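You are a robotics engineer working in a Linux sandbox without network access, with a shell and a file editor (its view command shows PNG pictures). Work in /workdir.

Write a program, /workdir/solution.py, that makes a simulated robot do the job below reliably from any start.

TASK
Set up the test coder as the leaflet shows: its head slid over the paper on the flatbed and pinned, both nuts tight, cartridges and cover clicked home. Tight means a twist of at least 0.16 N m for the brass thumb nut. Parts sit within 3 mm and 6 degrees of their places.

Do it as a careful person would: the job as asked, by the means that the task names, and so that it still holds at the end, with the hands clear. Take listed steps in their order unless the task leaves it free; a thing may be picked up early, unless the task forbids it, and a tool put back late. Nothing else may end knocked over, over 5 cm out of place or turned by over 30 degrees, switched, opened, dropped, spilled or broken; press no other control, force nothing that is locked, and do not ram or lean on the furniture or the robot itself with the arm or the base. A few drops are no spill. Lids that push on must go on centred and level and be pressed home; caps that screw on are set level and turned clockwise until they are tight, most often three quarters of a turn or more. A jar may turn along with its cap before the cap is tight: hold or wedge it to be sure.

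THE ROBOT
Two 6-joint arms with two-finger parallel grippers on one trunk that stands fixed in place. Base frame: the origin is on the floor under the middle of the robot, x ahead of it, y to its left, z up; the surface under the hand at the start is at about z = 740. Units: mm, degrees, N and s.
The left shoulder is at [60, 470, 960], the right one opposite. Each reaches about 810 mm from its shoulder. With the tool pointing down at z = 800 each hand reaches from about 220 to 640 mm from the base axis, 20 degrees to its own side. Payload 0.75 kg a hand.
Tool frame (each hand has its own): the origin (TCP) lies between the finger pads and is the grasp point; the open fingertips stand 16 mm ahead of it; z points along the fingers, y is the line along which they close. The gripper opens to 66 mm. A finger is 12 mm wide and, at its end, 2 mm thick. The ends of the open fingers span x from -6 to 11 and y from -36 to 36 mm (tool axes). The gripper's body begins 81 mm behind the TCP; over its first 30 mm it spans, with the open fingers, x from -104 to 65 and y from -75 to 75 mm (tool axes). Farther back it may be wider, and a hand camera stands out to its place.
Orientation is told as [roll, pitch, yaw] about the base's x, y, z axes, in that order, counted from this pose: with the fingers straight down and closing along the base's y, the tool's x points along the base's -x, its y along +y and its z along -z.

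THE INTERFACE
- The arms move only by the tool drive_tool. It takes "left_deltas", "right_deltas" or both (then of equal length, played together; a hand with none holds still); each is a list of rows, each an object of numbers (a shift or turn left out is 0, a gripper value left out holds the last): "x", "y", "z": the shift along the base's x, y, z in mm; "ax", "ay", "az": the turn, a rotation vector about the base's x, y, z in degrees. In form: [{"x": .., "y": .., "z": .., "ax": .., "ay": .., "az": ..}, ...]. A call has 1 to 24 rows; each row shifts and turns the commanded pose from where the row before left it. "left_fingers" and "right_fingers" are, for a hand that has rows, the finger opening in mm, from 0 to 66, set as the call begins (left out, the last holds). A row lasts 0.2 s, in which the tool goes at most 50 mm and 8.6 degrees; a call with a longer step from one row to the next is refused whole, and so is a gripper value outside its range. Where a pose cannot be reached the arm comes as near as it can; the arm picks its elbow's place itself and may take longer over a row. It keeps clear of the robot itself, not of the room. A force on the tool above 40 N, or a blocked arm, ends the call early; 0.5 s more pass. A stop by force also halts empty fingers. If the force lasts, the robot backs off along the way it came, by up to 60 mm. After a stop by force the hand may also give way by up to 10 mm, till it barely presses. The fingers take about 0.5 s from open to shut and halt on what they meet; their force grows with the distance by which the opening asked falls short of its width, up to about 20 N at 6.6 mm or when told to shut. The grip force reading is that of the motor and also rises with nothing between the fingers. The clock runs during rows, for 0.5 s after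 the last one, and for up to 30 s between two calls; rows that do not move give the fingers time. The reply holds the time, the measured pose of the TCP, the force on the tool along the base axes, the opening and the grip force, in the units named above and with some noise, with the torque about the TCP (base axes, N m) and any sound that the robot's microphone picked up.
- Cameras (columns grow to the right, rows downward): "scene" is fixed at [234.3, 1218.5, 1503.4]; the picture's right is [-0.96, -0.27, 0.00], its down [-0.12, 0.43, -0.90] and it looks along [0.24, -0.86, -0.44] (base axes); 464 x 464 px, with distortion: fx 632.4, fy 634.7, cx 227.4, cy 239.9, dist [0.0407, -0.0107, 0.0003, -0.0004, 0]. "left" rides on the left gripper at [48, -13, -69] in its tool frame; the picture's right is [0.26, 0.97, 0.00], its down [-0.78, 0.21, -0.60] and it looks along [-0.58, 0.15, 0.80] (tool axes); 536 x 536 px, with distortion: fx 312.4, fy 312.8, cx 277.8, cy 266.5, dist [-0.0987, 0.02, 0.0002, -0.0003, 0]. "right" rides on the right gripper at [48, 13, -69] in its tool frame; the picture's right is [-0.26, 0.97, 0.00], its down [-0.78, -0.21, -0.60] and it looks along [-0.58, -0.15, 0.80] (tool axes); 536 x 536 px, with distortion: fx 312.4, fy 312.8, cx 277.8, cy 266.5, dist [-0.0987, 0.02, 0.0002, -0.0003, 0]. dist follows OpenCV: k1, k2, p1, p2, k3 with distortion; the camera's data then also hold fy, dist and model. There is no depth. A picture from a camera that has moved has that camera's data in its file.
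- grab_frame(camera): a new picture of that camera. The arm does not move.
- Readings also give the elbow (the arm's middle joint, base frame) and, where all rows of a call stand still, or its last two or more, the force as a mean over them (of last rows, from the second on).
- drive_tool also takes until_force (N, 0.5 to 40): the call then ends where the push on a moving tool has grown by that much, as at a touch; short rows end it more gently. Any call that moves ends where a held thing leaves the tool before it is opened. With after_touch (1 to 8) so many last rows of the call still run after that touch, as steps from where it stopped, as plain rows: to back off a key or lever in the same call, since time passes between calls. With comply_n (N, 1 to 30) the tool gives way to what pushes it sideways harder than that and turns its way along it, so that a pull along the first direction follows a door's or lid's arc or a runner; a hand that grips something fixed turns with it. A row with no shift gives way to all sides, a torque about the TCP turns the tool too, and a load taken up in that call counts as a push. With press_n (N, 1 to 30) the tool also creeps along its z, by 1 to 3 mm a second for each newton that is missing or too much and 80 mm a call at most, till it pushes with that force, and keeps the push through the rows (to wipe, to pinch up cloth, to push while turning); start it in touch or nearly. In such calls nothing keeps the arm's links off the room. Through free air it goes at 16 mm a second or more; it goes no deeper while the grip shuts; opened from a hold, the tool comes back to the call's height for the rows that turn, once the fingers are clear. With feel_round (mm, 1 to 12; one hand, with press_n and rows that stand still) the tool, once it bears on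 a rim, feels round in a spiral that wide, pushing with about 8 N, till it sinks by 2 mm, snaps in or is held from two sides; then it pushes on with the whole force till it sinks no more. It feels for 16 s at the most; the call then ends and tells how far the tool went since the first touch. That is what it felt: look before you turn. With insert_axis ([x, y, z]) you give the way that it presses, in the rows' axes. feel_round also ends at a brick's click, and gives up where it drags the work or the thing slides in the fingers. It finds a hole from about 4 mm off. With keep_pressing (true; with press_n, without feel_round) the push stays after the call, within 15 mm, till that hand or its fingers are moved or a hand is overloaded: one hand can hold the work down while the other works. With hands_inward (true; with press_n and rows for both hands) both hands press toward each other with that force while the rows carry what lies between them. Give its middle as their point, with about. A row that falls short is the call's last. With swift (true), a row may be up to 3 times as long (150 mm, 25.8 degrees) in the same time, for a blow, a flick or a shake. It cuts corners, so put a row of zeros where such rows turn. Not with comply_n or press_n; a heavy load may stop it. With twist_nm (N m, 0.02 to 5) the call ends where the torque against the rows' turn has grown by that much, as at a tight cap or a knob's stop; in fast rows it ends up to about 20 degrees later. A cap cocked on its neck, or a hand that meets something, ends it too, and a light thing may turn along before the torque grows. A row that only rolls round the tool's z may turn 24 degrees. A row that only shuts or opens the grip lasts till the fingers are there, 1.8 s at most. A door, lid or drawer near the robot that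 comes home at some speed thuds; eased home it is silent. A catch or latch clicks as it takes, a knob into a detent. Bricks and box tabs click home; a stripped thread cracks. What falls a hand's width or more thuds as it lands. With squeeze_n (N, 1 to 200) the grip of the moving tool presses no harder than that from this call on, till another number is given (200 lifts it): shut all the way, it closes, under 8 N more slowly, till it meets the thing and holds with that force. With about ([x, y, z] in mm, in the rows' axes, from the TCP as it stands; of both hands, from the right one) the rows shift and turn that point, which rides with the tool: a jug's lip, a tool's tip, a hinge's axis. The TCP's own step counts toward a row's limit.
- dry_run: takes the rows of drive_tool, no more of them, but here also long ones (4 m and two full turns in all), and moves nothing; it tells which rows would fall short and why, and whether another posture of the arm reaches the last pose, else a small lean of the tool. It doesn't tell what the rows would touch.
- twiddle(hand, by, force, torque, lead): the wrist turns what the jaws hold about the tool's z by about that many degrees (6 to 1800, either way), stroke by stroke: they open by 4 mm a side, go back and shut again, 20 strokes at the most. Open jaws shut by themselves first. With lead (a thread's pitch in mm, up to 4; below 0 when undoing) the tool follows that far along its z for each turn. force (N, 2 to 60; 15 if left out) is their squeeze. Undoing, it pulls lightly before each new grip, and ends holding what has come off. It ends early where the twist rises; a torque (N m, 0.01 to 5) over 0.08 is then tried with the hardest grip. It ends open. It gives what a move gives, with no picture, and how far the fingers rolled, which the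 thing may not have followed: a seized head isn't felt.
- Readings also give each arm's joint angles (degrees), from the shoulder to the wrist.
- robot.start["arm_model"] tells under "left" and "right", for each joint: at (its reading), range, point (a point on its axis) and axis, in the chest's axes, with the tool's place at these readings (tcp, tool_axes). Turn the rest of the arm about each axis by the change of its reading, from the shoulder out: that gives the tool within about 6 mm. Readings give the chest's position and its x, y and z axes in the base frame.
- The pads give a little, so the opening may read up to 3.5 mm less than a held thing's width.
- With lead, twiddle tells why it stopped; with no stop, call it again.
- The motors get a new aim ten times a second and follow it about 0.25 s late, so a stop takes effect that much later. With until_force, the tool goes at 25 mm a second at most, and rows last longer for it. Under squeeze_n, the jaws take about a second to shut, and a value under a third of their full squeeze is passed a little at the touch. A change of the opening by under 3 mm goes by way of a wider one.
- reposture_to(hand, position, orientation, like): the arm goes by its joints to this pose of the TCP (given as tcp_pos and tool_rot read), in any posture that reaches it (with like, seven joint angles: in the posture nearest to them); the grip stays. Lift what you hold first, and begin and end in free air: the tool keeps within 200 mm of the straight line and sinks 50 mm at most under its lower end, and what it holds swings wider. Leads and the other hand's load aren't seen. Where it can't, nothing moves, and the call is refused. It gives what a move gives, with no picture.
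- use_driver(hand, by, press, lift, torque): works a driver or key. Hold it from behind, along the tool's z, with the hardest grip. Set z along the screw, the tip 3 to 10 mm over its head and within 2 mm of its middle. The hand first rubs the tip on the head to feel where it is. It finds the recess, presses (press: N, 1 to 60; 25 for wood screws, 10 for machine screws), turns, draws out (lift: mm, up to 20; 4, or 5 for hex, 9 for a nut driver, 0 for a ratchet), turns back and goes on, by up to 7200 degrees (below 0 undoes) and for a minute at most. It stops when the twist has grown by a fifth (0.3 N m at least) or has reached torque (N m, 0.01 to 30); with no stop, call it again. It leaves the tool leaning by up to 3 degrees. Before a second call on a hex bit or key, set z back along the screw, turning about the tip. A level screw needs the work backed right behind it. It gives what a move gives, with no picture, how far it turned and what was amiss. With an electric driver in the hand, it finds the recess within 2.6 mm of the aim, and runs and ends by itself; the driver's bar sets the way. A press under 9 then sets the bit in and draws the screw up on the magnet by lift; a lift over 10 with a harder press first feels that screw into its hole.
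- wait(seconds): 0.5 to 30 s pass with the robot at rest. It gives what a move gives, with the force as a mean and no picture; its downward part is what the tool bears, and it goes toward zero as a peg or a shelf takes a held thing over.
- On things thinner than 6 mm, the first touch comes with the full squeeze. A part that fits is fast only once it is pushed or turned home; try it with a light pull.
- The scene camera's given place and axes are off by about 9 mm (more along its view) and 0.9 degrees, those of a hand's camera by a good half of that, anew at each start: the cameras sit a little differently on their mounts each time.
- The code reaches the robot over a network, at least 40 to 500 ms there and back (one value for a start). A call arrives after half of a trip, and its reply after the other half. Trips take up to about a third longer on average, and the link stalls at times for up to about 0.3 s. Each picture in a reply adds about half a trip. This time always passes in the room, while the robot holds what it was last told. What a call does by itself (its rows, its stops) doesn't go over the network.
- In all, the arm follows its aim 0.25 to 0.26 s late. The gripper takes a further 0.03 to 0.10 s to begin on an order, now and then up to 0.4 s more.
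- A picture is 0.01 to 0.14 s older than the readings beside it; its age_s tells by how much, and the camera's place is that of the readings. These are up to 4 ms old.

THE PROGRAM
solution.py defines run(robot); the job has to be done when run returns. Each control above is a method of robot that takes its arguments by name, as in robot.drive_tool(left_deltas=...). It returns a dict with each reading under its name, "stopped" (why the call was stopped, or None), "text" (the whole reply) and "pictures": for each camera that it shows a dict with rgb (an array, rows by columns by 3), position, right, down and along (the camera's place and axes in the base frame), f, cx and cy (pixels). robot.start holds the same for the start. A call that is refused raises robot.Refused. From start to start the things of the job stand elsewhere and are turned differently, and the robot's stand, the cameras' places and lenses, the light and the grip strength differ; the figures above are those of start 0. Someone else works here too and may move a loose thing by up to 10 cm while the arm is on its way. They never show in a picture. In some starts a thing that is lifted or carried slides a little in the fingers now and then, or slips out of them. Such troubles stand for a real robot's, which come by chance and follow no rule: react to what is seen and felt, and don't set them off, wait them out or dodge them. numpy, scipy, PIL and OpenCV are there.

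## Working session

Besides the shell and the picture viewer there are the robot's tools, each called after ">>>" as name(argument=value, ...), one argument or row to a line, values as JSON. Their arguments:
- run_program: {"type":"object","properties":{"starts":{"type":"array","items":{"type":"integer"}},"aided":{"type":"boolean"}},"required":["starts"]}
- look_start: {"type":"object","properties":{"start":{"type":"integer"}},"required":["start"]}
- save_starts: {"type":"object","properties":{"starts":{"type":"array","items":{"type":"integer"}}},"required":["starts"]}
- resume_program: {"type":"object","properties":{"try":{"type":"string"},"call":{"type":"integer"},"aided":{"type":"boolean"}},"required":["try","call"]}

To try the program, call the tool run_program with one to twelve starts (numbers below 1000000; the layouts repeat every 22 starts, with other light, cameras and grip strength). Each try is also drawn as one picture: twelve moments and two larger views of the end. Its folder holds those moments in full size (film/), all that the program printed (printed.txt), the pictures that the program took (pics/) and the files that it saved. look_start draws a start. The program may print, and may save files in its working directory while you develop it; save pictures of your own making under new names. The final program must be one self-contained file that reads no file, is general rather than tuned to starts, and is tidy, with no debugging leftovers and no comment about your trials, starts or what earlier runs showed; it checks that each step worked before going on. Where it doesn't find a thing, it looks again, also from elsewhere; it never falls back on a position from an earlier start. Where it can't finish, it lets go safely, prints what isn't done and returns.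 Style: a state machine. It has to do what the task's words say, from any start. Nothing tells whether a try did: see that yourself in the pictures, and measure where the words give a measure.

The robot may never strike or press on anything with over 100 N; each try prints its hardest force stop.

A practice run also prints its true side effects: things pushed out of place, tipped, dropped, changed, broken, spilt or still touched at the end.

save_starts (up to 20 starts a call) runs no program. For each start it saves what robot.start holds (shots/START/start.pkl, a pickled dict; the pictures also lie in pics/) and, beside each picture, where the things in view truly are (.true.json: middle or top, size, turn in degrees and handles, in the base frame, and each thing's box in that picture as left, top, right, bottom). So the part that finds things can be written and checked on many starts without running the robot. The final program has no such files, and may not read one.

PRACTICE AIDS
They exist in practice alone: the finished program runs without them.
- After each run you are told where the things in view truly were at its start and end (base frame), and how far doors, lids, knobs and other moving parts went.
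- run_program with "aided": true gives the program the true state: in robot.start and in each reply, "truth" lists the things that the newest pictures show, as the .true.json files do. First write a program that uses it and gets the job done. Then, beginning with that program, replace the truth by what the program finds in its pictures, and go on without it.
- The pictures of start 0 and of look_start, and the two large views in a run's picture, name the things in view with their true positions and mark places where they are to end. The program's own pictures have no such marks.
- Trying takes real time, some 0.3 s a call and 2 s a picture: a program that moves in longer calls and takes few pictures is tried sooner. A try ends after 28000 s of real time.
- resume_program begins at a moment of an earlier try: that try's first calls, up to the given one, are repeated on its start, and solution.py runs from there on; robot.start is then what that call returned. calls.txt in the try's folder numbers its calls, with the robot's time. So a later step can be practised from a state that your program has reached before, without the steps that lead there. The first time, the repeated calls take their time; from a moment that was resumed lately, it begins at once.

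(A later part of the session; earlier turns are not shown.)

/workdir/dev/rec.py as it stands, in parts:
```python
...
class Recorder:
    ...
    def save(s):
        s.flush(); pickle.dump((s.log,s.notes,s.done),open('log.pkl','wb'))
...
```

View /workdir/runs/039_start1012/film.png

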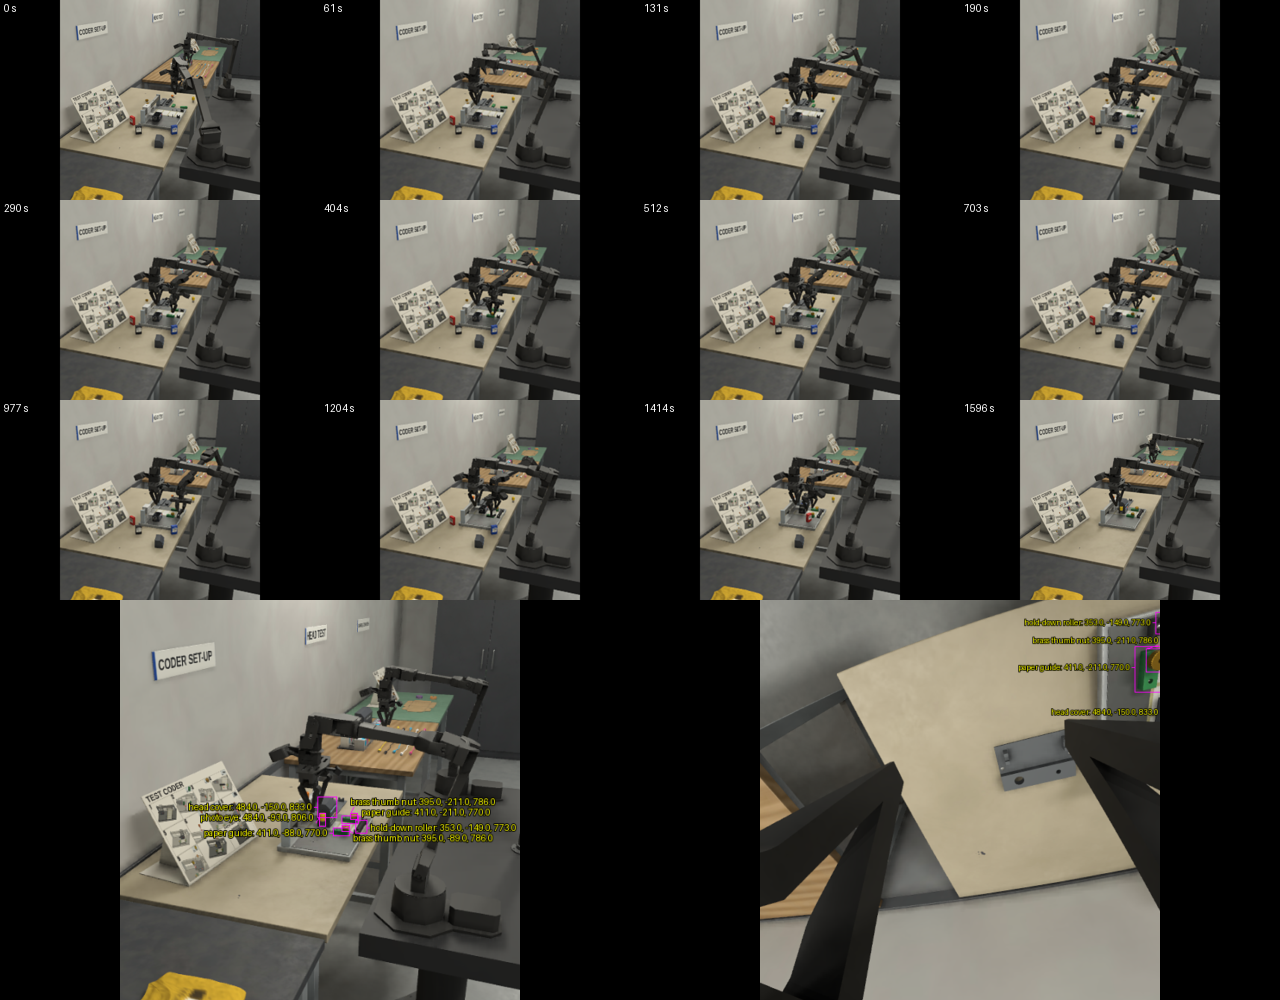

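View /workdir/runs/039_start1015/film.png

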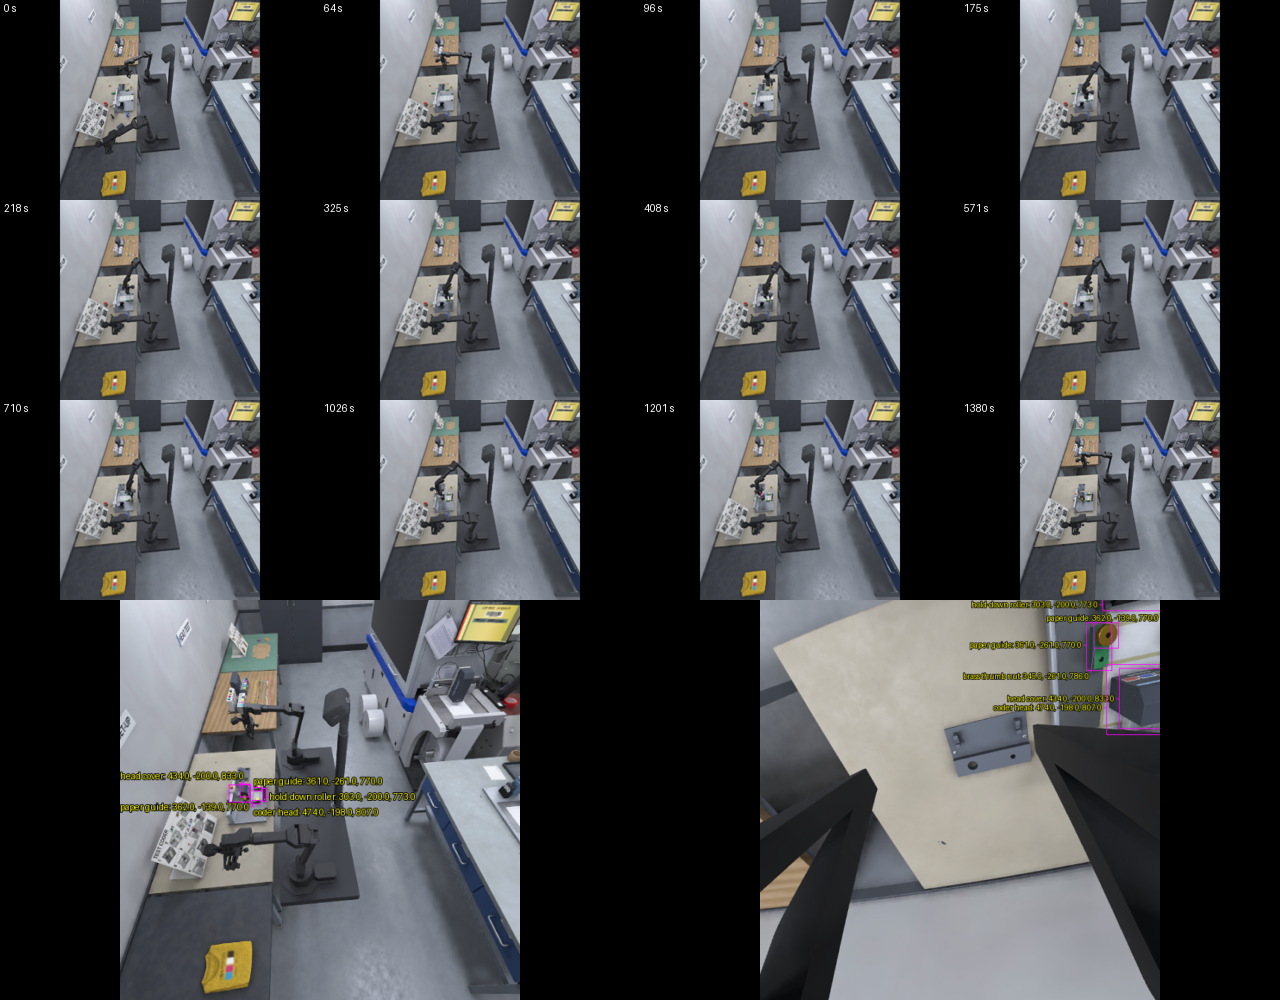

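View /workdir/runs/039_start1014/film.png

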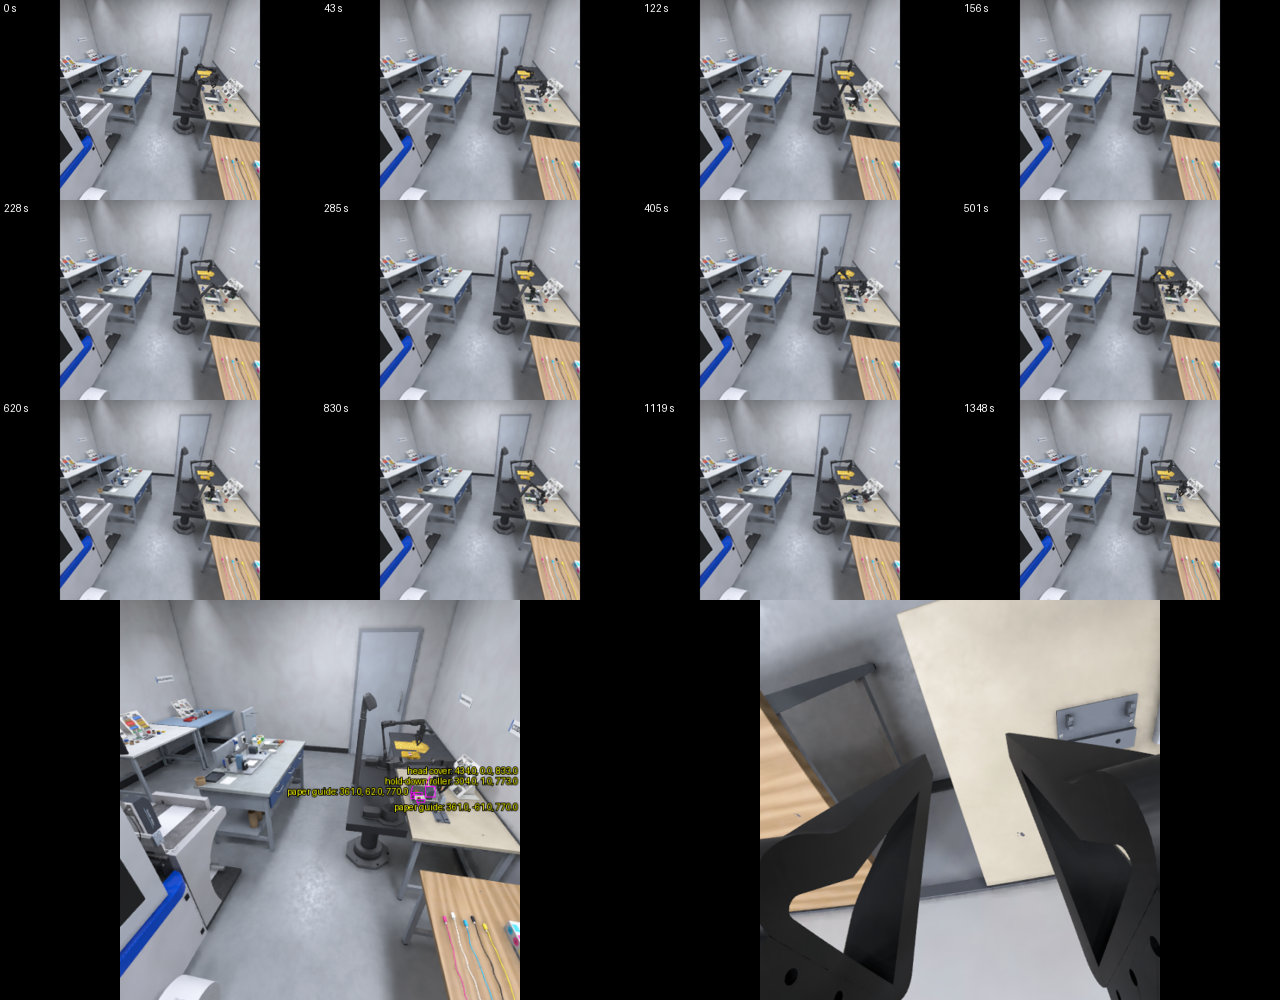

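```bash
cd /workdir; for s in 1012 1014 1015; do ls runs/039_start$s/pics | grep png | tail -8 | tr '\n' ' '; echo; done
cat > tools/last_pics.py <<'EOF'
import sys, glob, os
from PIL import Image, ImageDraw
run, n, out = sys.argv[1], int(sys.argv[2]), sys.argv[3]
starts = sys.argv[4:]
W = 400
sheet = Image.new("RGB", (W*n, W*len(starts)))
for r, s in enumerate(starts):
    fs = sorted(f for f in glob.glob(f"runs/{run}_start{s}/pics/*") if f.endswith((".png", ".jpg")) and "scene" not in f)
    for c, f in enumerate(fs[-n:]):
        im = Image.open(f).convert("RGB").resize((W, W))
        ImageDraw.Draw(im).text((4, 4), f"{s} {os.path.basename(f)}", fill=(255, 0, 255))
        sheet.paste(im, (c*W, r*W))
sheet.save(out)
EOF
python3 tools/last_pics.py 039 4 /tmp/last39.png 1012 1014 1015
```

```text
734_right.png 739_right.png 741_right.png 744_right.png 746_right.png 756_right.png 758_right.png 760_right.png 
560_left.png 566_left.png 568_left.png 571_left.png 573_left.png 582_left.png 584_left.png 586_left.png 
603_right.png 609_right.png 611_right.png 613_right.png 615_right.png 624_right.png 626_right.png 628_right.png 
```

View /tmp/last39.png

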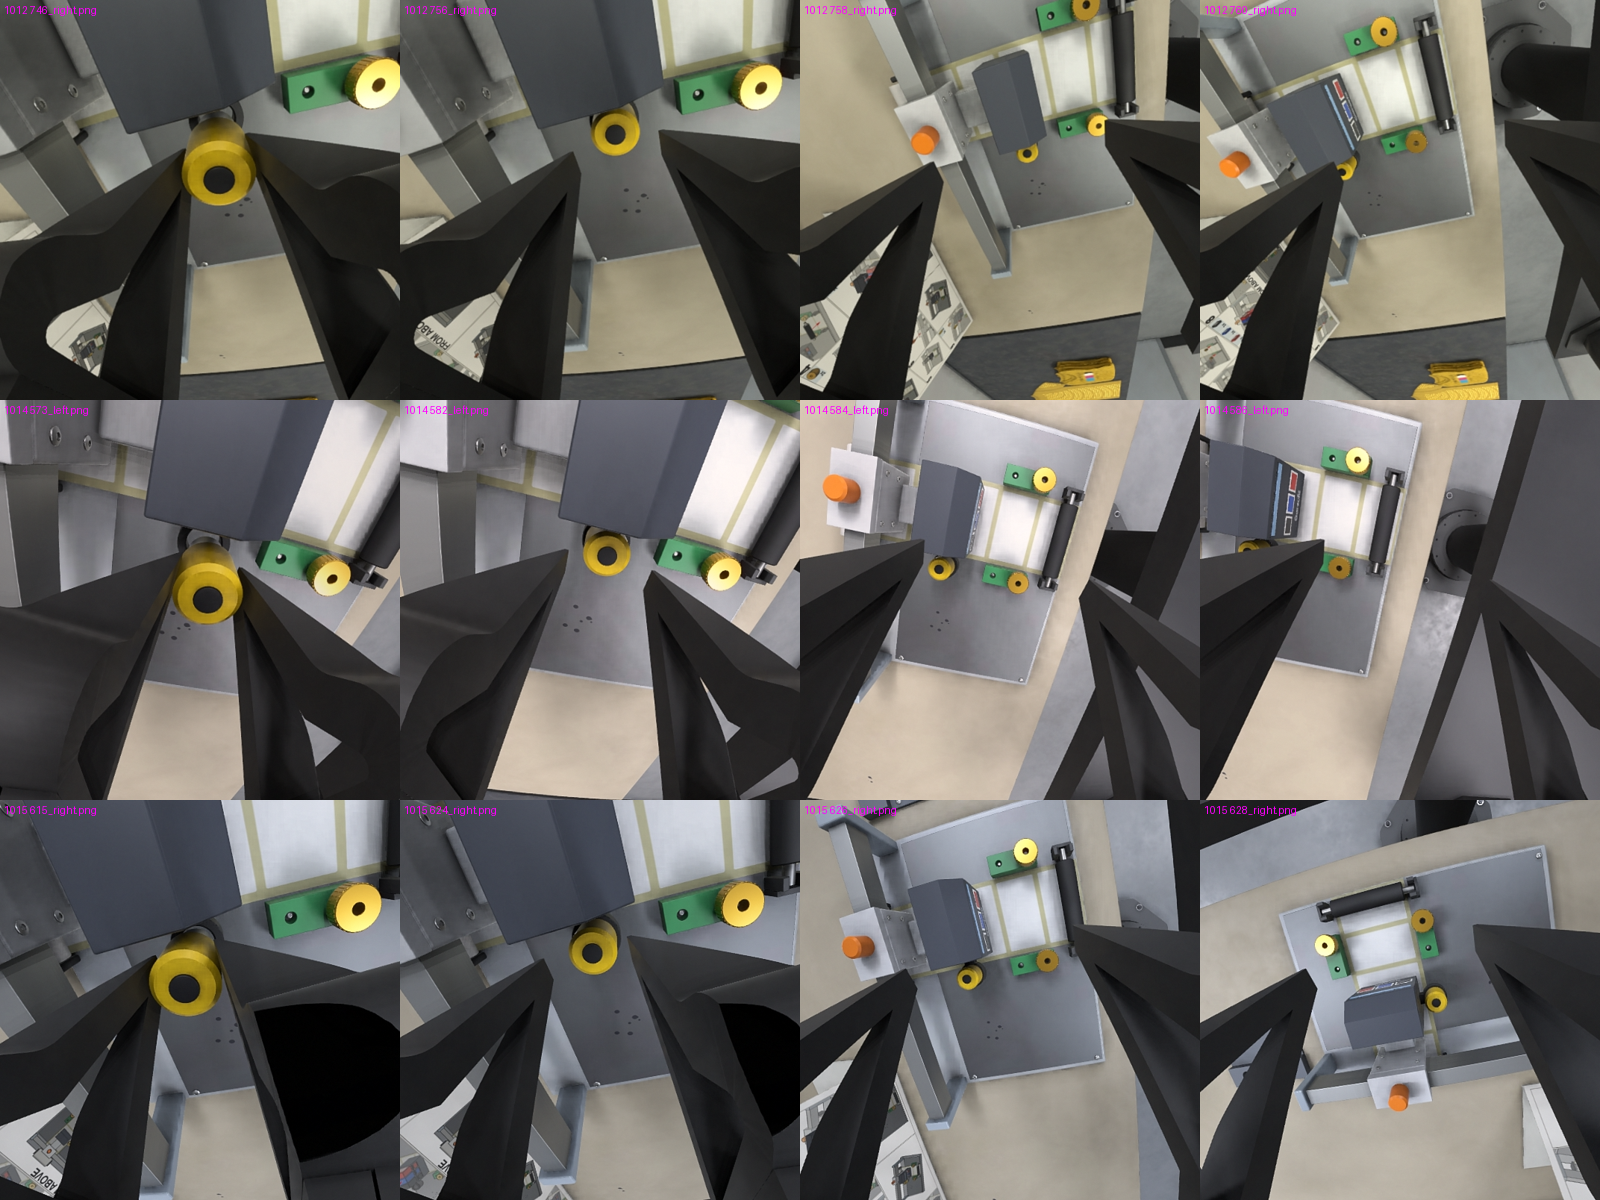

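>>> run_program(
  starts=[1023,1024,1025,1026,1027,1028,1029,1030,1031,1032,1033],
)

```text
start 1023: the program ran to its end; ended at 1188 s after 552 calls; force stops 0; side effects: none; picture: runs/040_start1023/film.png
truly, at the start (base frame, mm): paper guide middle [436.0, -385.0, 748.0], turned -177.0 degrees; paper guide middle [365.0, -199.0, 748.0], turned 122.0 degrees; hold-down roller middle [462.0, -250.0, 760.0], turned -90.0 degrees; lock pin middle [282.0, -260.0, 750.0], turned -37.0 degrees; photo eye middle [387.0, -267.0, 764.0], turned -1.0 degrees; brass thumb nut middle [255.0, -124.0, 748.0], turned -53.0 degrees; brass thumb nut middle [678.0, -319.0, 748.0], turned -138.0 degrees; print cartridge middle [297.0, 336.0, 770.0], turned 137.0 degrees; print cartridge middle [329.0, 268.0, 770.0], turned -21.0 degrees; print cartridge middle [411.0, 287.0, 770.0], turned 156.0 degrees; head cover middle [545.0, 406.0, 765.0], turned 159.0 degrees; coder head middle [474.0, 147.0, 807.0], slid to 0.0 (shut 0.0, open 215.0)
truly, at the end (base frame, mm): paper guide middle [361.0, -60.0, 770.0], turned 90.0 degrees; paper guide middle [361.0, 61.0, 770.0], turned -89.0 degrees; hold-down roller middle [303.0, 0.0, 773.0], turned 90.0 degrees; lock pin middle [514.0, 1.0, 858.0], turned 135.0 degrees; photo eye middle [434.0, 57.0, 806.0], turned -78.0 degrees; brass thumb nut middle [345.0, 61.0, 786.0], turned 114.0 degrees; brass thumb nut middle [345.0, -61.0, 786.0], turned 2.0 degrees; head cover middle [434.0, 0.0, 833.0], turned 90.0 degrees
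truly, parts that move: coder head slides from 0 (shut) to 215 (open) mm: 0 at the start, 0 to 146.7 on the way, 144.9 at the end
The coder is set up.

start 1024: the program ran to its end; ended at 1091 s after 483 calls; force stops 0; side effects: none; picture: runs/040_start1024/film.png
truly, at the start (base frame, mm): paper guide middle [615.0, -204.0, 748.0], turned -166.0 degrees; paper guide middle [470.0, -415.0, 748.0], turned -65.0 degrees; hold-down roller middle [462.0, -250.0, 760.0], turned -90.0 degrees; lock pin middle [346.0, -189.0, 750.0], turned 170.0 degrees; photo eye middle [328.0, -365.0, 764.0], turned -149.0 degrees; brass thumb nut middle [393.0, -243.0, 748.0], turned -15.0 degrees; brass thumb nut middle [379.0, -330.0, 748.0], turned -105.0 degrees; print cartridge middle [443.0, 314.0, 770.0], turned 179.0 degrees; print cartridge middle [375.0, 411.0, 770.0], turned 115.0 degrees; print cartridge middle [244.0, 1.0, 770.0], turned 0.0 degrees; head cover middle [529.0, 381.0, 765.0], turned -122.0 degrees; coder head middle [474.0, 147.0, 807.0], slid to 0.0 (shut 0.0, open 215.0)
truly, at the end (base frame, mm): paper guide middle [362.0, -60.0, 770.0], turned 90.0 degrees; paper guide middle [361.0, 60.0, 770.0], turned 90.0 degrees; hold-down roller middle [303.0, 1.0, 773.0], turned -90.0 degrees; lock pin middle [514.0, 0.0, 858.0], turned 107.0 degrees; photo eye middle [434.0, 58.0, 806.0], turned -13.0 degrees; brass thumb nut middle [345.0, 61.0, 786.0], turned -85.0 degrees; brass thumb nut middle [345.0, -61.0, 786.0], turned 68.0 degrees; head cover middle [434.0, 0.0, 833.0], turned 90.0 degrees
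truly, parts that move: coder head slides from 0 (shut) to 215 (open) mm: 0 at the start, 0 to 146 on the way, 144.9 at the end
The coder is set up.

start 1025: the program ran to its end; ended at 1314 s after 537 calls; force stops 0; side effects: none; picture: runs/040_start1025/film.png
truly, at the start (base frame, mm): paper guide middle [399.0, -467.0, 748.0], turned 9.0 degrees; paper guide middle [549.0, -594.0, 748.0], turned -80.0 degrees; hold-down roller middle [512.0, -400.0, 760.0], turned -90.0 degrees; lock pin middle [514.0, -296.0, 750.0], turned 96.0 degrees; photo eye middle [347.0, -323.0, 764.0], turned 179.0 degrees; brass thumb nut middle [375.0, -404.0, 748.0], turned -75.0 degrees; brass thumb nut middle [636.0, -363.0, 748.0], turned 72.0 degrees; print cartridge middle [474.0, 107.0, 770.0], turned -131.0 degrees; print cartridge middle [312.0, 77.0, 770.0], turned 174.0 degrees; print cartridge middle [352.0, 309.0, 770.0], turned 8.0 degrees; head cover middle [599.0, 190.0, 765.0], turned 70.0 degrees; coder head middle [524.0, -3.0, 807.0], slid to 0.0 (shut 0.0, open 215.0)
truly, at the end (base frame, mm): paper guide middle [411.0, -88.0, 770.0], turned 90.0 degrees; paper guide middle [412.0, -211.0, 770.0], turned 90.0 degrees; hold-down roller middle [353.0, -150.0, 773.0], turned -90.0 degrees; lock pin middle [564.0, -149.0, 858.0], turned 141.0 degrees; photo eye middle [484.0, -93.0, 806.0], turned 178.0 degrees; brass thumb nut middle [395.0, -89.0, 786.0], turned 90.0 degrees; brass thumb nut middle [395.0, -211.0, 786.0], turned 19.0 degrees; print cartridge middle [484.0, -126.0, 804.0], turned -90.0 degrees; print cartridge middle [484.0, -150.0, 804.0], turned -90.0 degrees; print cartridge middle [484.0, -174.0, 804.0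], turned -90.0 degrees; head cover middle [484.0, -150.0, 833.0], turned 90.0 degrees
truly, parts that move: coder head slides from 0 (shut) to 215 (open) mm: 0 at the start, 0 to 145.3 on the way, 145.1 at the end
The coder is set up.

start 1026: the program ran to its end; ended at 1228 s after 538 calls; force stops 0; side effects: none; picture: runs/040_start1026/film.png
truly, at the start (base frame, mm): paper guide middle [647.0, -210.0, 748.0], turned 4.0 degrees; paper guide middle [377.0, -408.0, 748.0], turned -66.0 degrees; hold-down roller middle [462.0, -350.0, 760.0], turned -90.0 degrees; photo eye middle [275.0, -236.0, 764.0], turned -32.0 degrees; brass thumb nut middle [544.0, -463.0, 748.0], turned -121.0 degrees; brass thumb nut middle [295.0, -321.0, 748.0], turned -102.0 degrees; print cartridge middle [398.0, 169.0, 770.0], turned 123.0 degrees; print cartridge middle [319.0, 367.0, 770.0], turned -61.0 degrees; print cartridge middle [499.0, 179.0, 770.0], turned 26.0 degrees; head cover middle [356.0, 269.0, 765.0], turned -153.0 degrees; coder head middle [474.0, 47.0, 807.0], slid to 0.0 (shut 0.0, open 215.0)
truly, at the end (base frame, mm): paper guide middle [361.0, -161.0, 770.0], turned 90.0 degrees; paper guide middle [360.0, -40.0, 770.0], turned 91.0 degrees; hold-down roller middle [304.0, -100.0, 773.0], turned 90.0 degrees; brass thumb nut middle [345.0, -39.0, 786.0], turned 26.0 degrees; head cover middle [434.0, -100.0, 833.0], turned 90.0 degrees
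truly, parts that move: coder head slides from 0 (shut) to 215 (open) mm: 0 at the start, 0 to 145.5 on the way, 144.9 at the end
The coder is set up.

start 1027: the program ran to its end; ended at 1363 s after 559 calls; force stops 0; side effects: none; picture: runs/040_start1027/film.png
truly, at the start (base frame, mm): paper guide middle [365.0, -205.0, 748.0], turned 95.0 degrees; paper guide middle [574.0, -65.0, 748.0], turned -177.0 degrees; hold-down roller middle [462.0, -250.0, 760.0], turned -90.0 degrees; lock pin middle [602.0, -350.0, 750.0], turned -40.0 degrees; photo eye middle [352.0, -277.0, 764.0], turned 160.0 degrees; brass thumb nut middle [447.0, -384.0, 748.0], turned 156.0 degrees; brass thumb nut middle [641.0, -289.0, 748.0], turned -13.0 degrees; print cartridge middle [285.0, 437.0, 770.0], turned -40.0 degrees; print cartridge middle [421.0, 470.0, 770.0], turned 83.0 degrees; print cartridge middle [605.0, 42.0, 770.0], turned -165.0 degrees; head cover middle [399.0, 390.0, 765.0], turned -142.0 degrees; coder head middle [474.0, 147.0, 807.0], slid to 0.0 (shut 0.0, open 215.0)
truly, at the end (base frame, mm): paper guide middle [360.0, 61.0, 770.0], turned -90.0 degrees; paper guide middle [362.0, -60.0, 770.0], turned 90.0 degrees; hold-down roller middle [304.0, 0.0, 773.0], turned 90.0 degrees; lock pin middle [515.0, 0.0, 858.0], turned 105.0 degrees; photo eye middle [434.0, 57.0, 806.0], turned 80.0 degrees; brass thumb nut middle [345.0, 61.0, 786.0], turned -114.0 degrees; brass thumb nut middle [345.0, -61.0, 786.0], turned 142.0 degrees; head cover middle [434.0, 0.0, 833.0], turned 90.0 degrees; leaflet middle [665.0, 392.0, 873.0], turned -85.0 degrees
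truly, parts that move: coder head slides from 0 (shut) to 215 (open) mm: 0 at the start, 0 to 145.3 on the way, 144.9 at the end
The coder is set up.

start 1028: the program ran to its end; ended at 1352 s after 604 calls; force stops 0; side effects: none; picture: runs/040_start1028/film.png
truly, at the start (base frame, mm): paper guide middle [248.0, 212.0, 748.0], turned -2.0 degrees; paper guide middle [648.0, 81.0, 748.0], turned 24.0 degrees; hold-down roller middle [462.0, -50.0, 760.0], turned -90.0 degrees; lock pin middle [372.0, -144.0, 750.0], turned 133.0 degrees; photo eye middle [288.0, -92.0, 764.0], turned 80.0 degrees; brass thumb nut middle [350.0, -54.0, 748.0], turned 154.0 degrees; brass thumb nut middle [536.0, -215.0, 748.0], turned 109.0 degrees; print cartridge middle [437.0, 644.0, 770.0], turned -12.0 degrees; print cartridge middle [281.0, 442.0, 770.0], turned 130.0 degrees; print cartridge middle [373.0, 561.0, 770.0], turned -60.0 degrees; head cover middle [654.0, 223.0, 765.0], turned -95.0 degrees; coder head middle [474.0, 347.0, 807.0], slid to 0.0 (shut 0.0, open 215.0)
truly, at the end (base frame, mm): paper guide middle [361.0, 261.0, 770.0], turned 90.0 degrees; paper guide middle [360.0, 140.0, 770.0], turned 90.0 degrees; hold-down roller middle [303.0, 200.0, 773.0], turned 90.0 degrees; lock pin middle [515.0, 200.0, 858.0], turned -67.0 degrees; photo eye middle [434.0, 257.0, 806.0], turned 19.0 degrees; brass thumb nut middle [345.0, 139.0, 786.0], turned -33.0 degrees; brass thumb nut middle [345.0, 261.0, 786.0], turned -157.0 degrees; head cover middle [434.0, 200.0, 833.0], turned 90.0 degrees; coder head middle [474.0, 202.0, 807.0], slid to 145.0 (shut 0.0, open 215.0)
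truly, parts that move: coder head slides from 0 (shut) to 215 (open) mm: 0 at the start, 0 to 145.2 on the way, 145 at the end
The coder is set up.

start 1029: the program ran to its end; ended at 1761 s after 627 calls; force stops 0; side effects: none; picture: runs/040_start1029/film.png
truly, at the start (base frame, mm): paper guide middle [270.0, -344.0, 748.0], turned -13.0 degrees; paper guide middle [449.0, -397.0, 748.0], turned -134.0 degrees; hold-down roller middle [462.0, -250.0, 760.0], turned -90.0 degrees; lock pin middle [407.0, -156.0, 750.0], turned -19.0 degrees; photo eye middle [580.0, -233.0, 764.0], turned -27.0 degrees; brass thumb nut middle [310.0, -276.0, 748.0], turned 35.0 degrees; brass thumb nut middle [283.0, -198.0, 748.0], turned -27.0 degrees; print cartridge middle [576.0, 96.0, 770.0], turned -170.0 degrees; print cartridge middle [388.0, 372.0, 770.0], turned 107.0 degrees; print cartridge middle [456.0, 405.0, 770.0], turned 10.0 degrees; head cover middle [306.0, 385.0, 765.0], turned 125.0 degrees; coder head middle [474.0, 147.0, 807.0], slid to 0.0 (shut 0.0, open 215.0)
truly, at the end (base frame, mm): paper guide middle [362.0, -62.0, 770.0], turned -90.0 degrees; paper guide middle [360.0, 60.0, 770.0], turned 90.0 degrees; hold-down roller middle [462.0, -250.0, 760.0], turned -90.0 degrees; lock pin middle [407.0, -156.0, 750.0], turned -19.0 degrees; photo eye middle [580.0, -233.0, 764.0], turned -27.0 degrees; brass thumb nut middle [117.0, -129.0, 54.0], turned -67.0 degrees; brass thumb nut middle [345.0, 61.0, 786.0], turned 0.0 degrees; print cartridge middle [576.0, 96.0, 770.0], turned -170.0 degrees; print cartridge middle [388.0, 372.0, 770.0], turned 107.0 degrees; print cartridge middle [456.0, 404.0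, 770.0], turned 10.0 degrees; head cover middle [306.0, 385.0, 765.0], turned 125.0 degrees
truly, parts that move: coder head slides from 0 (shut) to 215 (open) mm: 0 at the start, 0 to 0 on the way, 0 at the end
Giving up: the right thumb nut is not to be found
Not done: right thumb nut, roller, lock pin, black cartridge, blue cartridge, red cartridge, cover, photo eye, head over the paper

start 1030: the program ran to its end; ended at 1149 s after 530 calls; force stops 0; side effects: none; picture: runs/040_start1030/film.png
truly, at the start (base frame, mm): paper guide middle [396.0, -293.0, 748.0], turned 86.0 degrees; paper guide middle [412.0, -177.0, 748.0], turned -107.0 degrees; hold-down roller middle [512.0, -150.0, 760.0], turned -90.0 degrees; lock pin middle [668.0, 297.0, 750.0], turned -37.0 degrees; photo eye middle [477.0, -293.0, 764.0], turned -30.0 degrees; brass thumb nut middle [304.0, 119.0, 748.0], turned 156.0 degrees; brass thumb nut middle [363.0, -80.0, 748.0], turned 126.0 degrees; print cartridge middle [518.0, 409.0, 770.0], turned 167.0 degrees; print cartridge middle [413.0, 556.0, 770.0], turned -179.0 degrees; print cartridge middle [638.0, 360.0, 770.0], turned -170.0 degrees; head cover middle [423.0, 469.0, 765.0], turned -88.0 degrees; coder head middle [524.0, 247.0, 807.0], slid to 0.0 (shut 0.0, open 215.0)
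truly, at the end (base frame, mm): paper guide middle [411.0, 160.0, 770.0], turned -90.0 degrees; paper guide middle [411.0, 39.0, 770.0], turned 90.0 degrees; hold-down roller middle [353.0, 101.0, 773.0], turned -90.0 degrees; lock pin middle [565.0, 100.0, 858.0], turned -51.0 degrees; photo eye middle [484.0, 156.0, 806.0], turned 27.0 degrees; brass thumb nut middle [395.0, 161.0, 786.0], turned 49.0 degrees; brass thumb nut middle [395.0, 39.0, 786.0], turned -36.0 degrees; head cover middle [484.0, 100.0, 833.0], turned 90.0 degrees
truly, parts that move: coder head slides from 0 (shut) to 215 (open) mm: 0 at the start, 0 to 145.7 on the way, 145 at the end
The coder is set up.

start 1031: the program ran to its end; ended at 1083 s after 504 calls; force stops 0; side effects: none; picture: runs/040_start1031/film.png
truly, at the start (base frame, mm): paper guide middle [323.0, -184.0, 748.0], turned -160.0 degrees; paper guide middle [381.0, -263.0, 748.0], turned -25.0 degrees; hold-down roller middle [462.0, -250.0, 760.0], turned -90.0 degrees; lock pin middle [460.0, -380.0, 750.0], turned -56.0 degrees; photo eye middle [297.0, -312.0, 764.0], turned 82.0 degrees; brass thumb nut middle [282.0, -263.0, 748.0], turned -98.0 degrees; brass thumb nut middle [611.0, -238.0, 748.0], turned -30.0 degrees; print cartridge middle [592.0, 160.0, 770.0], turned -171.0 degrees; print cartridge middle [395.0, 454.0, 770.0], turned 26.0 degrees; print cartridge middle [287.0, 531.0, 770.0], turned -112.0 degrees; head cover middle [378.0, 366.0, 765.0], turned -106.0 degrees; coder head middle [474.0, 147.0, 807.0], slid to 0.0 (shut 0.0, open 215.0)
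truly, at the end (base frame, mm): paper guide middle [361.0, -61.0, 770.0], turned 90.0 degrees; paper guide middle [361.0, 62.0, 770.0], turned 90.0 degrees; hold-down roller middle [303.0, 1.0, 773.0], turned 90.0 degrees; lock pin middle [514.0, 0.0, 858.0], turned 91.0 degrees; photo eye middle [434.0, 57.0, 806.0], turned -102.0 degrees; brass thumb nut middle [345.0, 61.0, 786.0], turned 129.0 degrees; brass thumb nut middle [345.0, -61.0, 786.0], turned -143.0 degrees; head cover middle [434.0, 0.0, 833.0], turned 90.0 degrees
truly, parts that move: coder head slides from 0 (shut) to 215 (open) mm: 0 at the start, 0 to 145.6 on the way, 145.1 at the end
The coder is set up.

start 1032: the program ran to its end; ended at 1002 s after 483 calls; force stops 0; side effects: none; picture: runs/040_start1032/film.png
truly, at the start (base frame, mm): paper guide middle [478.0, -145.0, 748.0], turned -84.0 degrees; paper guide middle [342.0, -317.0, 748.0], turned -85.0 degrees; hold-down roller middle [462.0, -250.0, 760.0], turned -90.0 degrees; lock pin middle [582.0, -129.0, 750.0], turned -13.0 degrees; photo eye middle [369.0, -188.0, 764.0], turned -49.0 degrees; brass thumb nut middle [581.0, -209.0, 748.0], turned 178.0 degrees; brass thumb nut middle [322.0, -190.0, 748.0], turned 174.0 degrees; print cartridge middle [353.0, 325.0, 770.0], turned 33.0 degrees; print cartridge middle [473.0, 292.0, 770.0], turned -66.0 degrees; print cartridge middle [416.0, 253.0, 770.0], turned -19.0 degrees; head cover middle [388.0, 449.0, 765.0], turned 128.0 degrees; coder head middle [474.0, 147.0, 807.0], slid to 0.0 (shut 0.0, open 215.0)
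truly, at the end (base frame, mm): paper guide middle [362.0, -61.0, 770.0], turned -90.0 degrees; paper guide middle [361.0, 61.0, 770.0], turned 90.0 degrees; hold-down roller middle [302.0, -1.0, 773.0], turned -90.0 degrees; lock pin middle [514.0, 0.0, 858.0], turned 179.0 degrees; photo eye middle [434.0, 57.0, 806.0], turned 117.0 degrees; brass thumb nut middle [345.0, -61.0, 786.0], turned -174.0 degrees; brass thumb nut middle [345.0, 61.0, 786.0], turned 88.0 degrees; head cover middle [434.0, 0.0, 833.0], turned 90.0 degrees
truly, parts that move: coder head slides from 0 (shut) to 215 (open) mm: 0 at the start, 0 to 145.6 on the way, 145.2 at the end
The coder is set up.

start 1033: the program ran to its end; ended at 1102 s after 489 calls; force stops 0; side effects: none; picture: runs/040_start1033/film.png
truly, at the start (base frame, mm): paper guide middle [305.0, -290.0, 748.0], turned 173.0 degrees; paper guide middle [676.0, -227.0, 748.0], turned 115.0 degrees; hold-down roller middle [462.0, -350.0, 760.0], turned -90.0 degrees; lock pin middle [460.0, -536.0, 750.0], turned -168.0 degrees; photo eye middle [312.0, -360.0, 764.0], turned 27.0 degrees; brass thumb nut middle [383.0, -400.0, 748.0], turned -108.0 degrees; brass thumb nut middle [393.0, -286.0, 748.0], turned -116.0 degrees; print cartridge middle [337.0, 189.0, 770.0], turned 126.0 degrees; print cartridge middle [287.0, 257.0, 770.0], turned -104.0 degrees; print cartridge middle [451.0, 321.0, 770.0], turned -31.0 degrees; head cover middle [486.0, 223.0, 765.0], turned 64.0 degrees; coder head middle [474.0, 47.0, 807.0], slid to 0.0 (shut 0.0, open 215.0)
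truly, at the end (base frame, mm): paper guide middle [362.0, -161.0, 770.0], turned 89.0 degrees; brass thumb nut middle [345.0, -161.0, 786.0], turned -31.0 degrees; head cover middle [434.0, -100.0, 833.0], turned 90.0 degrees
truly, parts that move: coder head slides from 0 (shut) to 215 (open) mm: 0 at the start, 0 to 145.9 on the way, 145.1 at the end
The coder is set up.
```

```bash
cd /workdir; cmp solution.py bak/final_039.py && echo same; wc -l runs/040_start1029/calls.txt; head -c 1200 runs/040_start1029/calls.txt; echo; cat runs/040_start1029/printed.txt; ls runs/040_start1029/pics | grep png | wc -l
```

```text
same
627 runs/040_start1029/calls.txt
1 11.8 s drive_tool
2 15.8 s drive_tool
3 15.9 s grab_frame
4 19.7 s drive_tool
5 19.8 s grab_frame
6 24.1 s drive_tool
7 24.2 s grab_frame
8 30.7 s drive_tool
9 30.8 s grab_frame
10 36.6 s drive_tool
11 37.9 s drive_tool
12 38.0 s grab_frame
13 40.8 s drive_tool
14 41.0 s grab_frame
15 42.5 s drive_tool
16 42.6 s grab_frame
17 49.0 s drive_tool
18 52.9 s drive_tool
19 53.0 s grab_frame
20 63.6 s drive_tool
21 63.7 s grab_frame
22 67.4 s drive_tool
23 67.5 s grab_frame
24 71.1 s drive_tool
25 71.3 s grab_frame
26 75.3 s drive_tool
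27 75.4 s grab_frame
28 78.3 s drive_tool
29 78.4 s grab_frame
30 79.9 s drive_tool
31 80.0 s grab_frame
32 113.3 s drive_tool
33 113.5 s grab_frame
34 115.5 s drive_tool
35 116.9 s drive_tool
36 118.4 s drive_tool
37 119.6 s drive_tool
38 119.8 s grab_frame
39 121.9 s drive_tool
40 122.1 s grab_frame
41 127.8 s drive_tool
42 129.1 s drive_tool
43 130.3 s drive_tool
44 132.3 s drive_tool
45 138.3 s drive_tool
46 139.3 s drive_tool
47 143.0 s drive_tool
48 143.2 s grab_frame
49 146.2 s drive_tool
50 146.4 s grab_frame
51 154.9 s drive_tool
52 157.8 s drive_tool
53 158.0 s grab_frame
54 160.0 s drive_tool
55 161.7 s drive_tool
56 163.3 s drive_tool
57 164.7
Giving up: the right thumb nut is not to be found
Not done: right thumb nut, roller, lock pin, black cartridge, blue cartridge, red cartridge, cover, photo eye, head over the paper
196
```

View /workdir/runs/040_start1029/film.png

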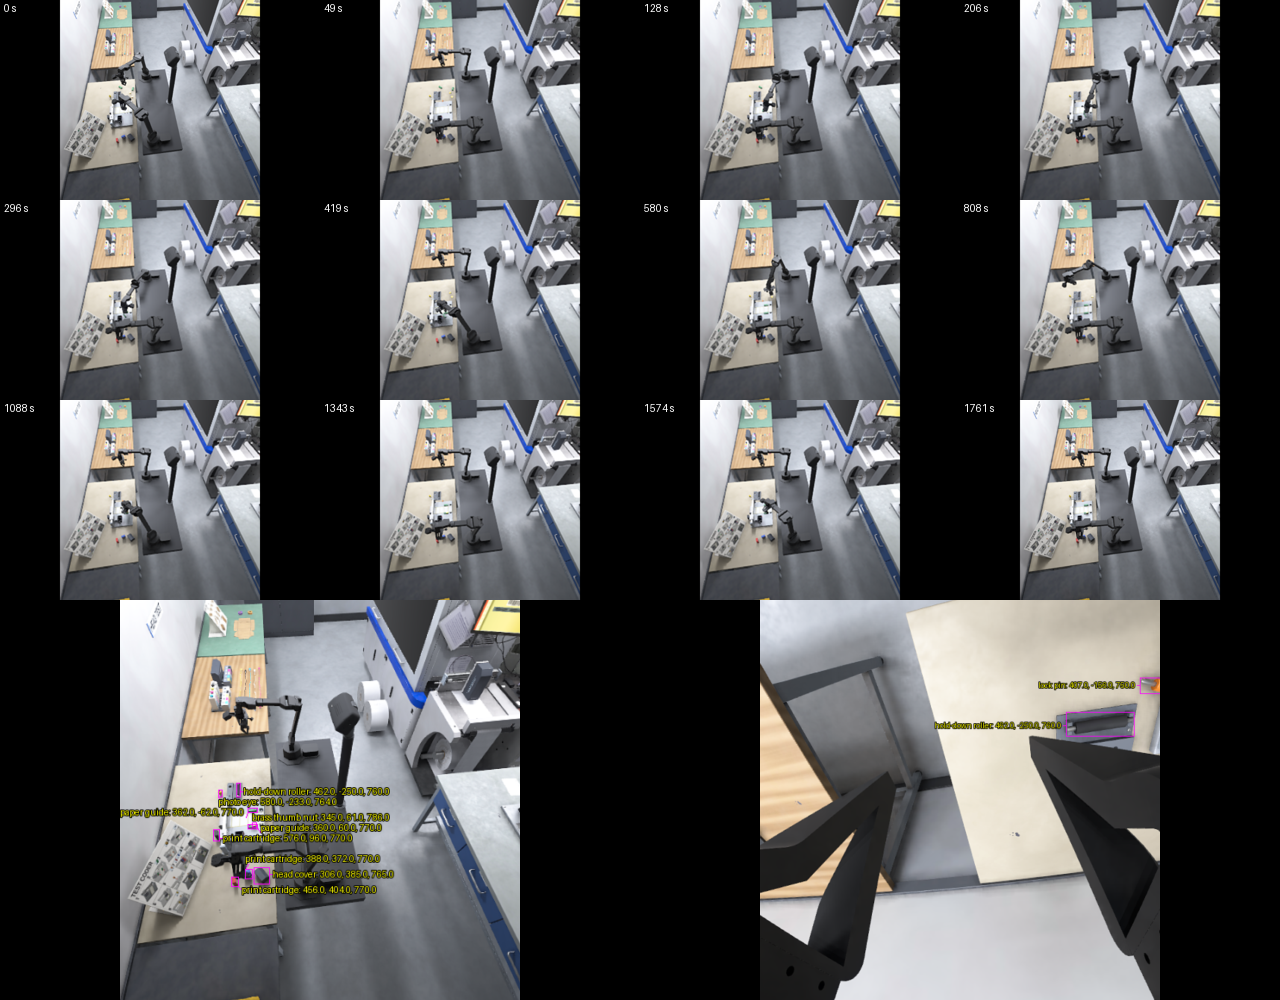

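```bash
cd /workdir; awk '$2>280 && $2<420' runs/040_start1029/calls.txt | awk '{printf "%s:%s:%s  ", $1,$2,substr($4,1,5)}'; echo; ls runs/040_start1029/pics | grep png | sed -n 28,62p | tr '\n' ' '; echo; cat runs/040_start1029/pics/$(ls runs/040_start1029/pics | grep json | sed -n 40p) | head -c 700; ls tools; wc -l src/*
```

```text
109:281.2:drive  110:283.3:drive  111:285.7:drive  112:290.9:drive  113:296.4:drive  114:301.6:drive  115:306.9:drive  116:312.1:drive  117:313.8:drive  118:316.2:drive  119:316.4:grab_  120:318.4:drive  121:323.7:drive  122:325.7:drive  123:327.8:drive  124:329.8:drive  125:331.4:drive  126:333.3:drive  127:343.5:drive  128:344.4:drive  129:344.5:grab_  130:346.4:drive  131:348.3:drive  132:349.5:drive  133:351.6:drive  134:357.2:drive  135:357.3:grab_  136:359.4:drive  137:361.1:drive  138:362.5:drive  139:363.7:drive  140:363.9:grab_  141:366.1:drive  142:366.2:grab_  143:372.0:drive  144:373.1:drive  145:373.2:grab_  146:374.9:drive  147:375.1:grab_  148:377.0:drive  149:378.4:drive  150:383.6:drive  151:385.9:drive  152:391.1:drive  153:396.4:drive  154:401.6:drive  155:402.5:drive  156:403.5:drive  157:405.6:drive  158:405.7:grab_  159:413.9:drive  160:414.9:drive  161:418.7:drive  162:418.8:grab_  
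092_right.png 099_right.png 113_right.png 121_right.png 130_right.png 146_right.png 157_right.png 164_right.png 169_right.png 171_right.png 175_right.png 177_right.png 189_right.png 194_left.png 198_left.png 200_left.png 202_left.png 209_left.png 211_left.png 213_left.png 221_left.png 226_left.png 228_left.png 230_left.png 237_left.png 241_left.png 243_left.png 246_left.png 253_left.png 255_left.png 258_left.png 260_left.png 272_left.png 276_right.png 281_right.png 
{"position": [377.7, 46.2, 901.6], "right": [-0.3021, -0.9495, -0.0838], "down": [-0.8918, 0.2504, 0.3769], "along": [-0.3369, 0.1886, -0.9224], "f": 312.4, "cx": 277.8, "cy": 266.5, "fy": 312.8, "dist": [-0.0987, 0.02, 0.0002, -0.0003, 0], "model": "radial", "age_s": 0.102}ba.py
ba2.py
build.py
cal1.py
cal2.py
cal3.py
cal4.py
cal5.py
cal6.py
ed.py
fake.py
fing.py
fing2.py
last_pics.py
layouts.py
sheet.py
t1.py
t_arm.py
t_arm2.py
t_arm3.py
t_bear.py
t_bed.py
t_block.py
t_calls.py
t_cams.py
t_cmd.py
t_col.py
t_crops.py
t_dense.py
t_dims.py
t_drag.py
t_drift.py
t_drift2.py
t_drop.py
t_exh.py
t_exh2.py
t_exh3.py
t_find.py
t_hand.py
t_hand2.py
t_hand3.py
t_hard.py
t_held.py
t_inhand.py
t_inhand2.py
t_inhand3.py
t_inhand4.py
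t_joints.py
t_l4.py
t_leaf.py
t_look.py
t_parts.py
t_plan.py
t_play.py
t_rake.py
t_rake2.py
t_reach.py
t_rough.py
t_seated.py
t_seats.py
t_side.py
t_stand.py
t_survey.py
t_target.py
t_truth.py
t_tumble.py
tri.py
unused.py
v6.py
x_bare.py
x_blk.py
x_pin.py
x_pin2.py
x_px.py
x_sum.py
zoom.py
   311 src/p10_hand.py
   332 src/p11_handling.py
   391 src/p12_job.py
   211 src/p1_geometry.py
   201 src/p2_vision.py
    64 src/p3_gripper.py
    71 src/p4_things.py
   310 src/p5_arm.py
    89 src/p6_sight.py
   162 src/p7_parts.py
   409 src/p8_plan.py
   301 src/p9_find.py
  2852 total
```

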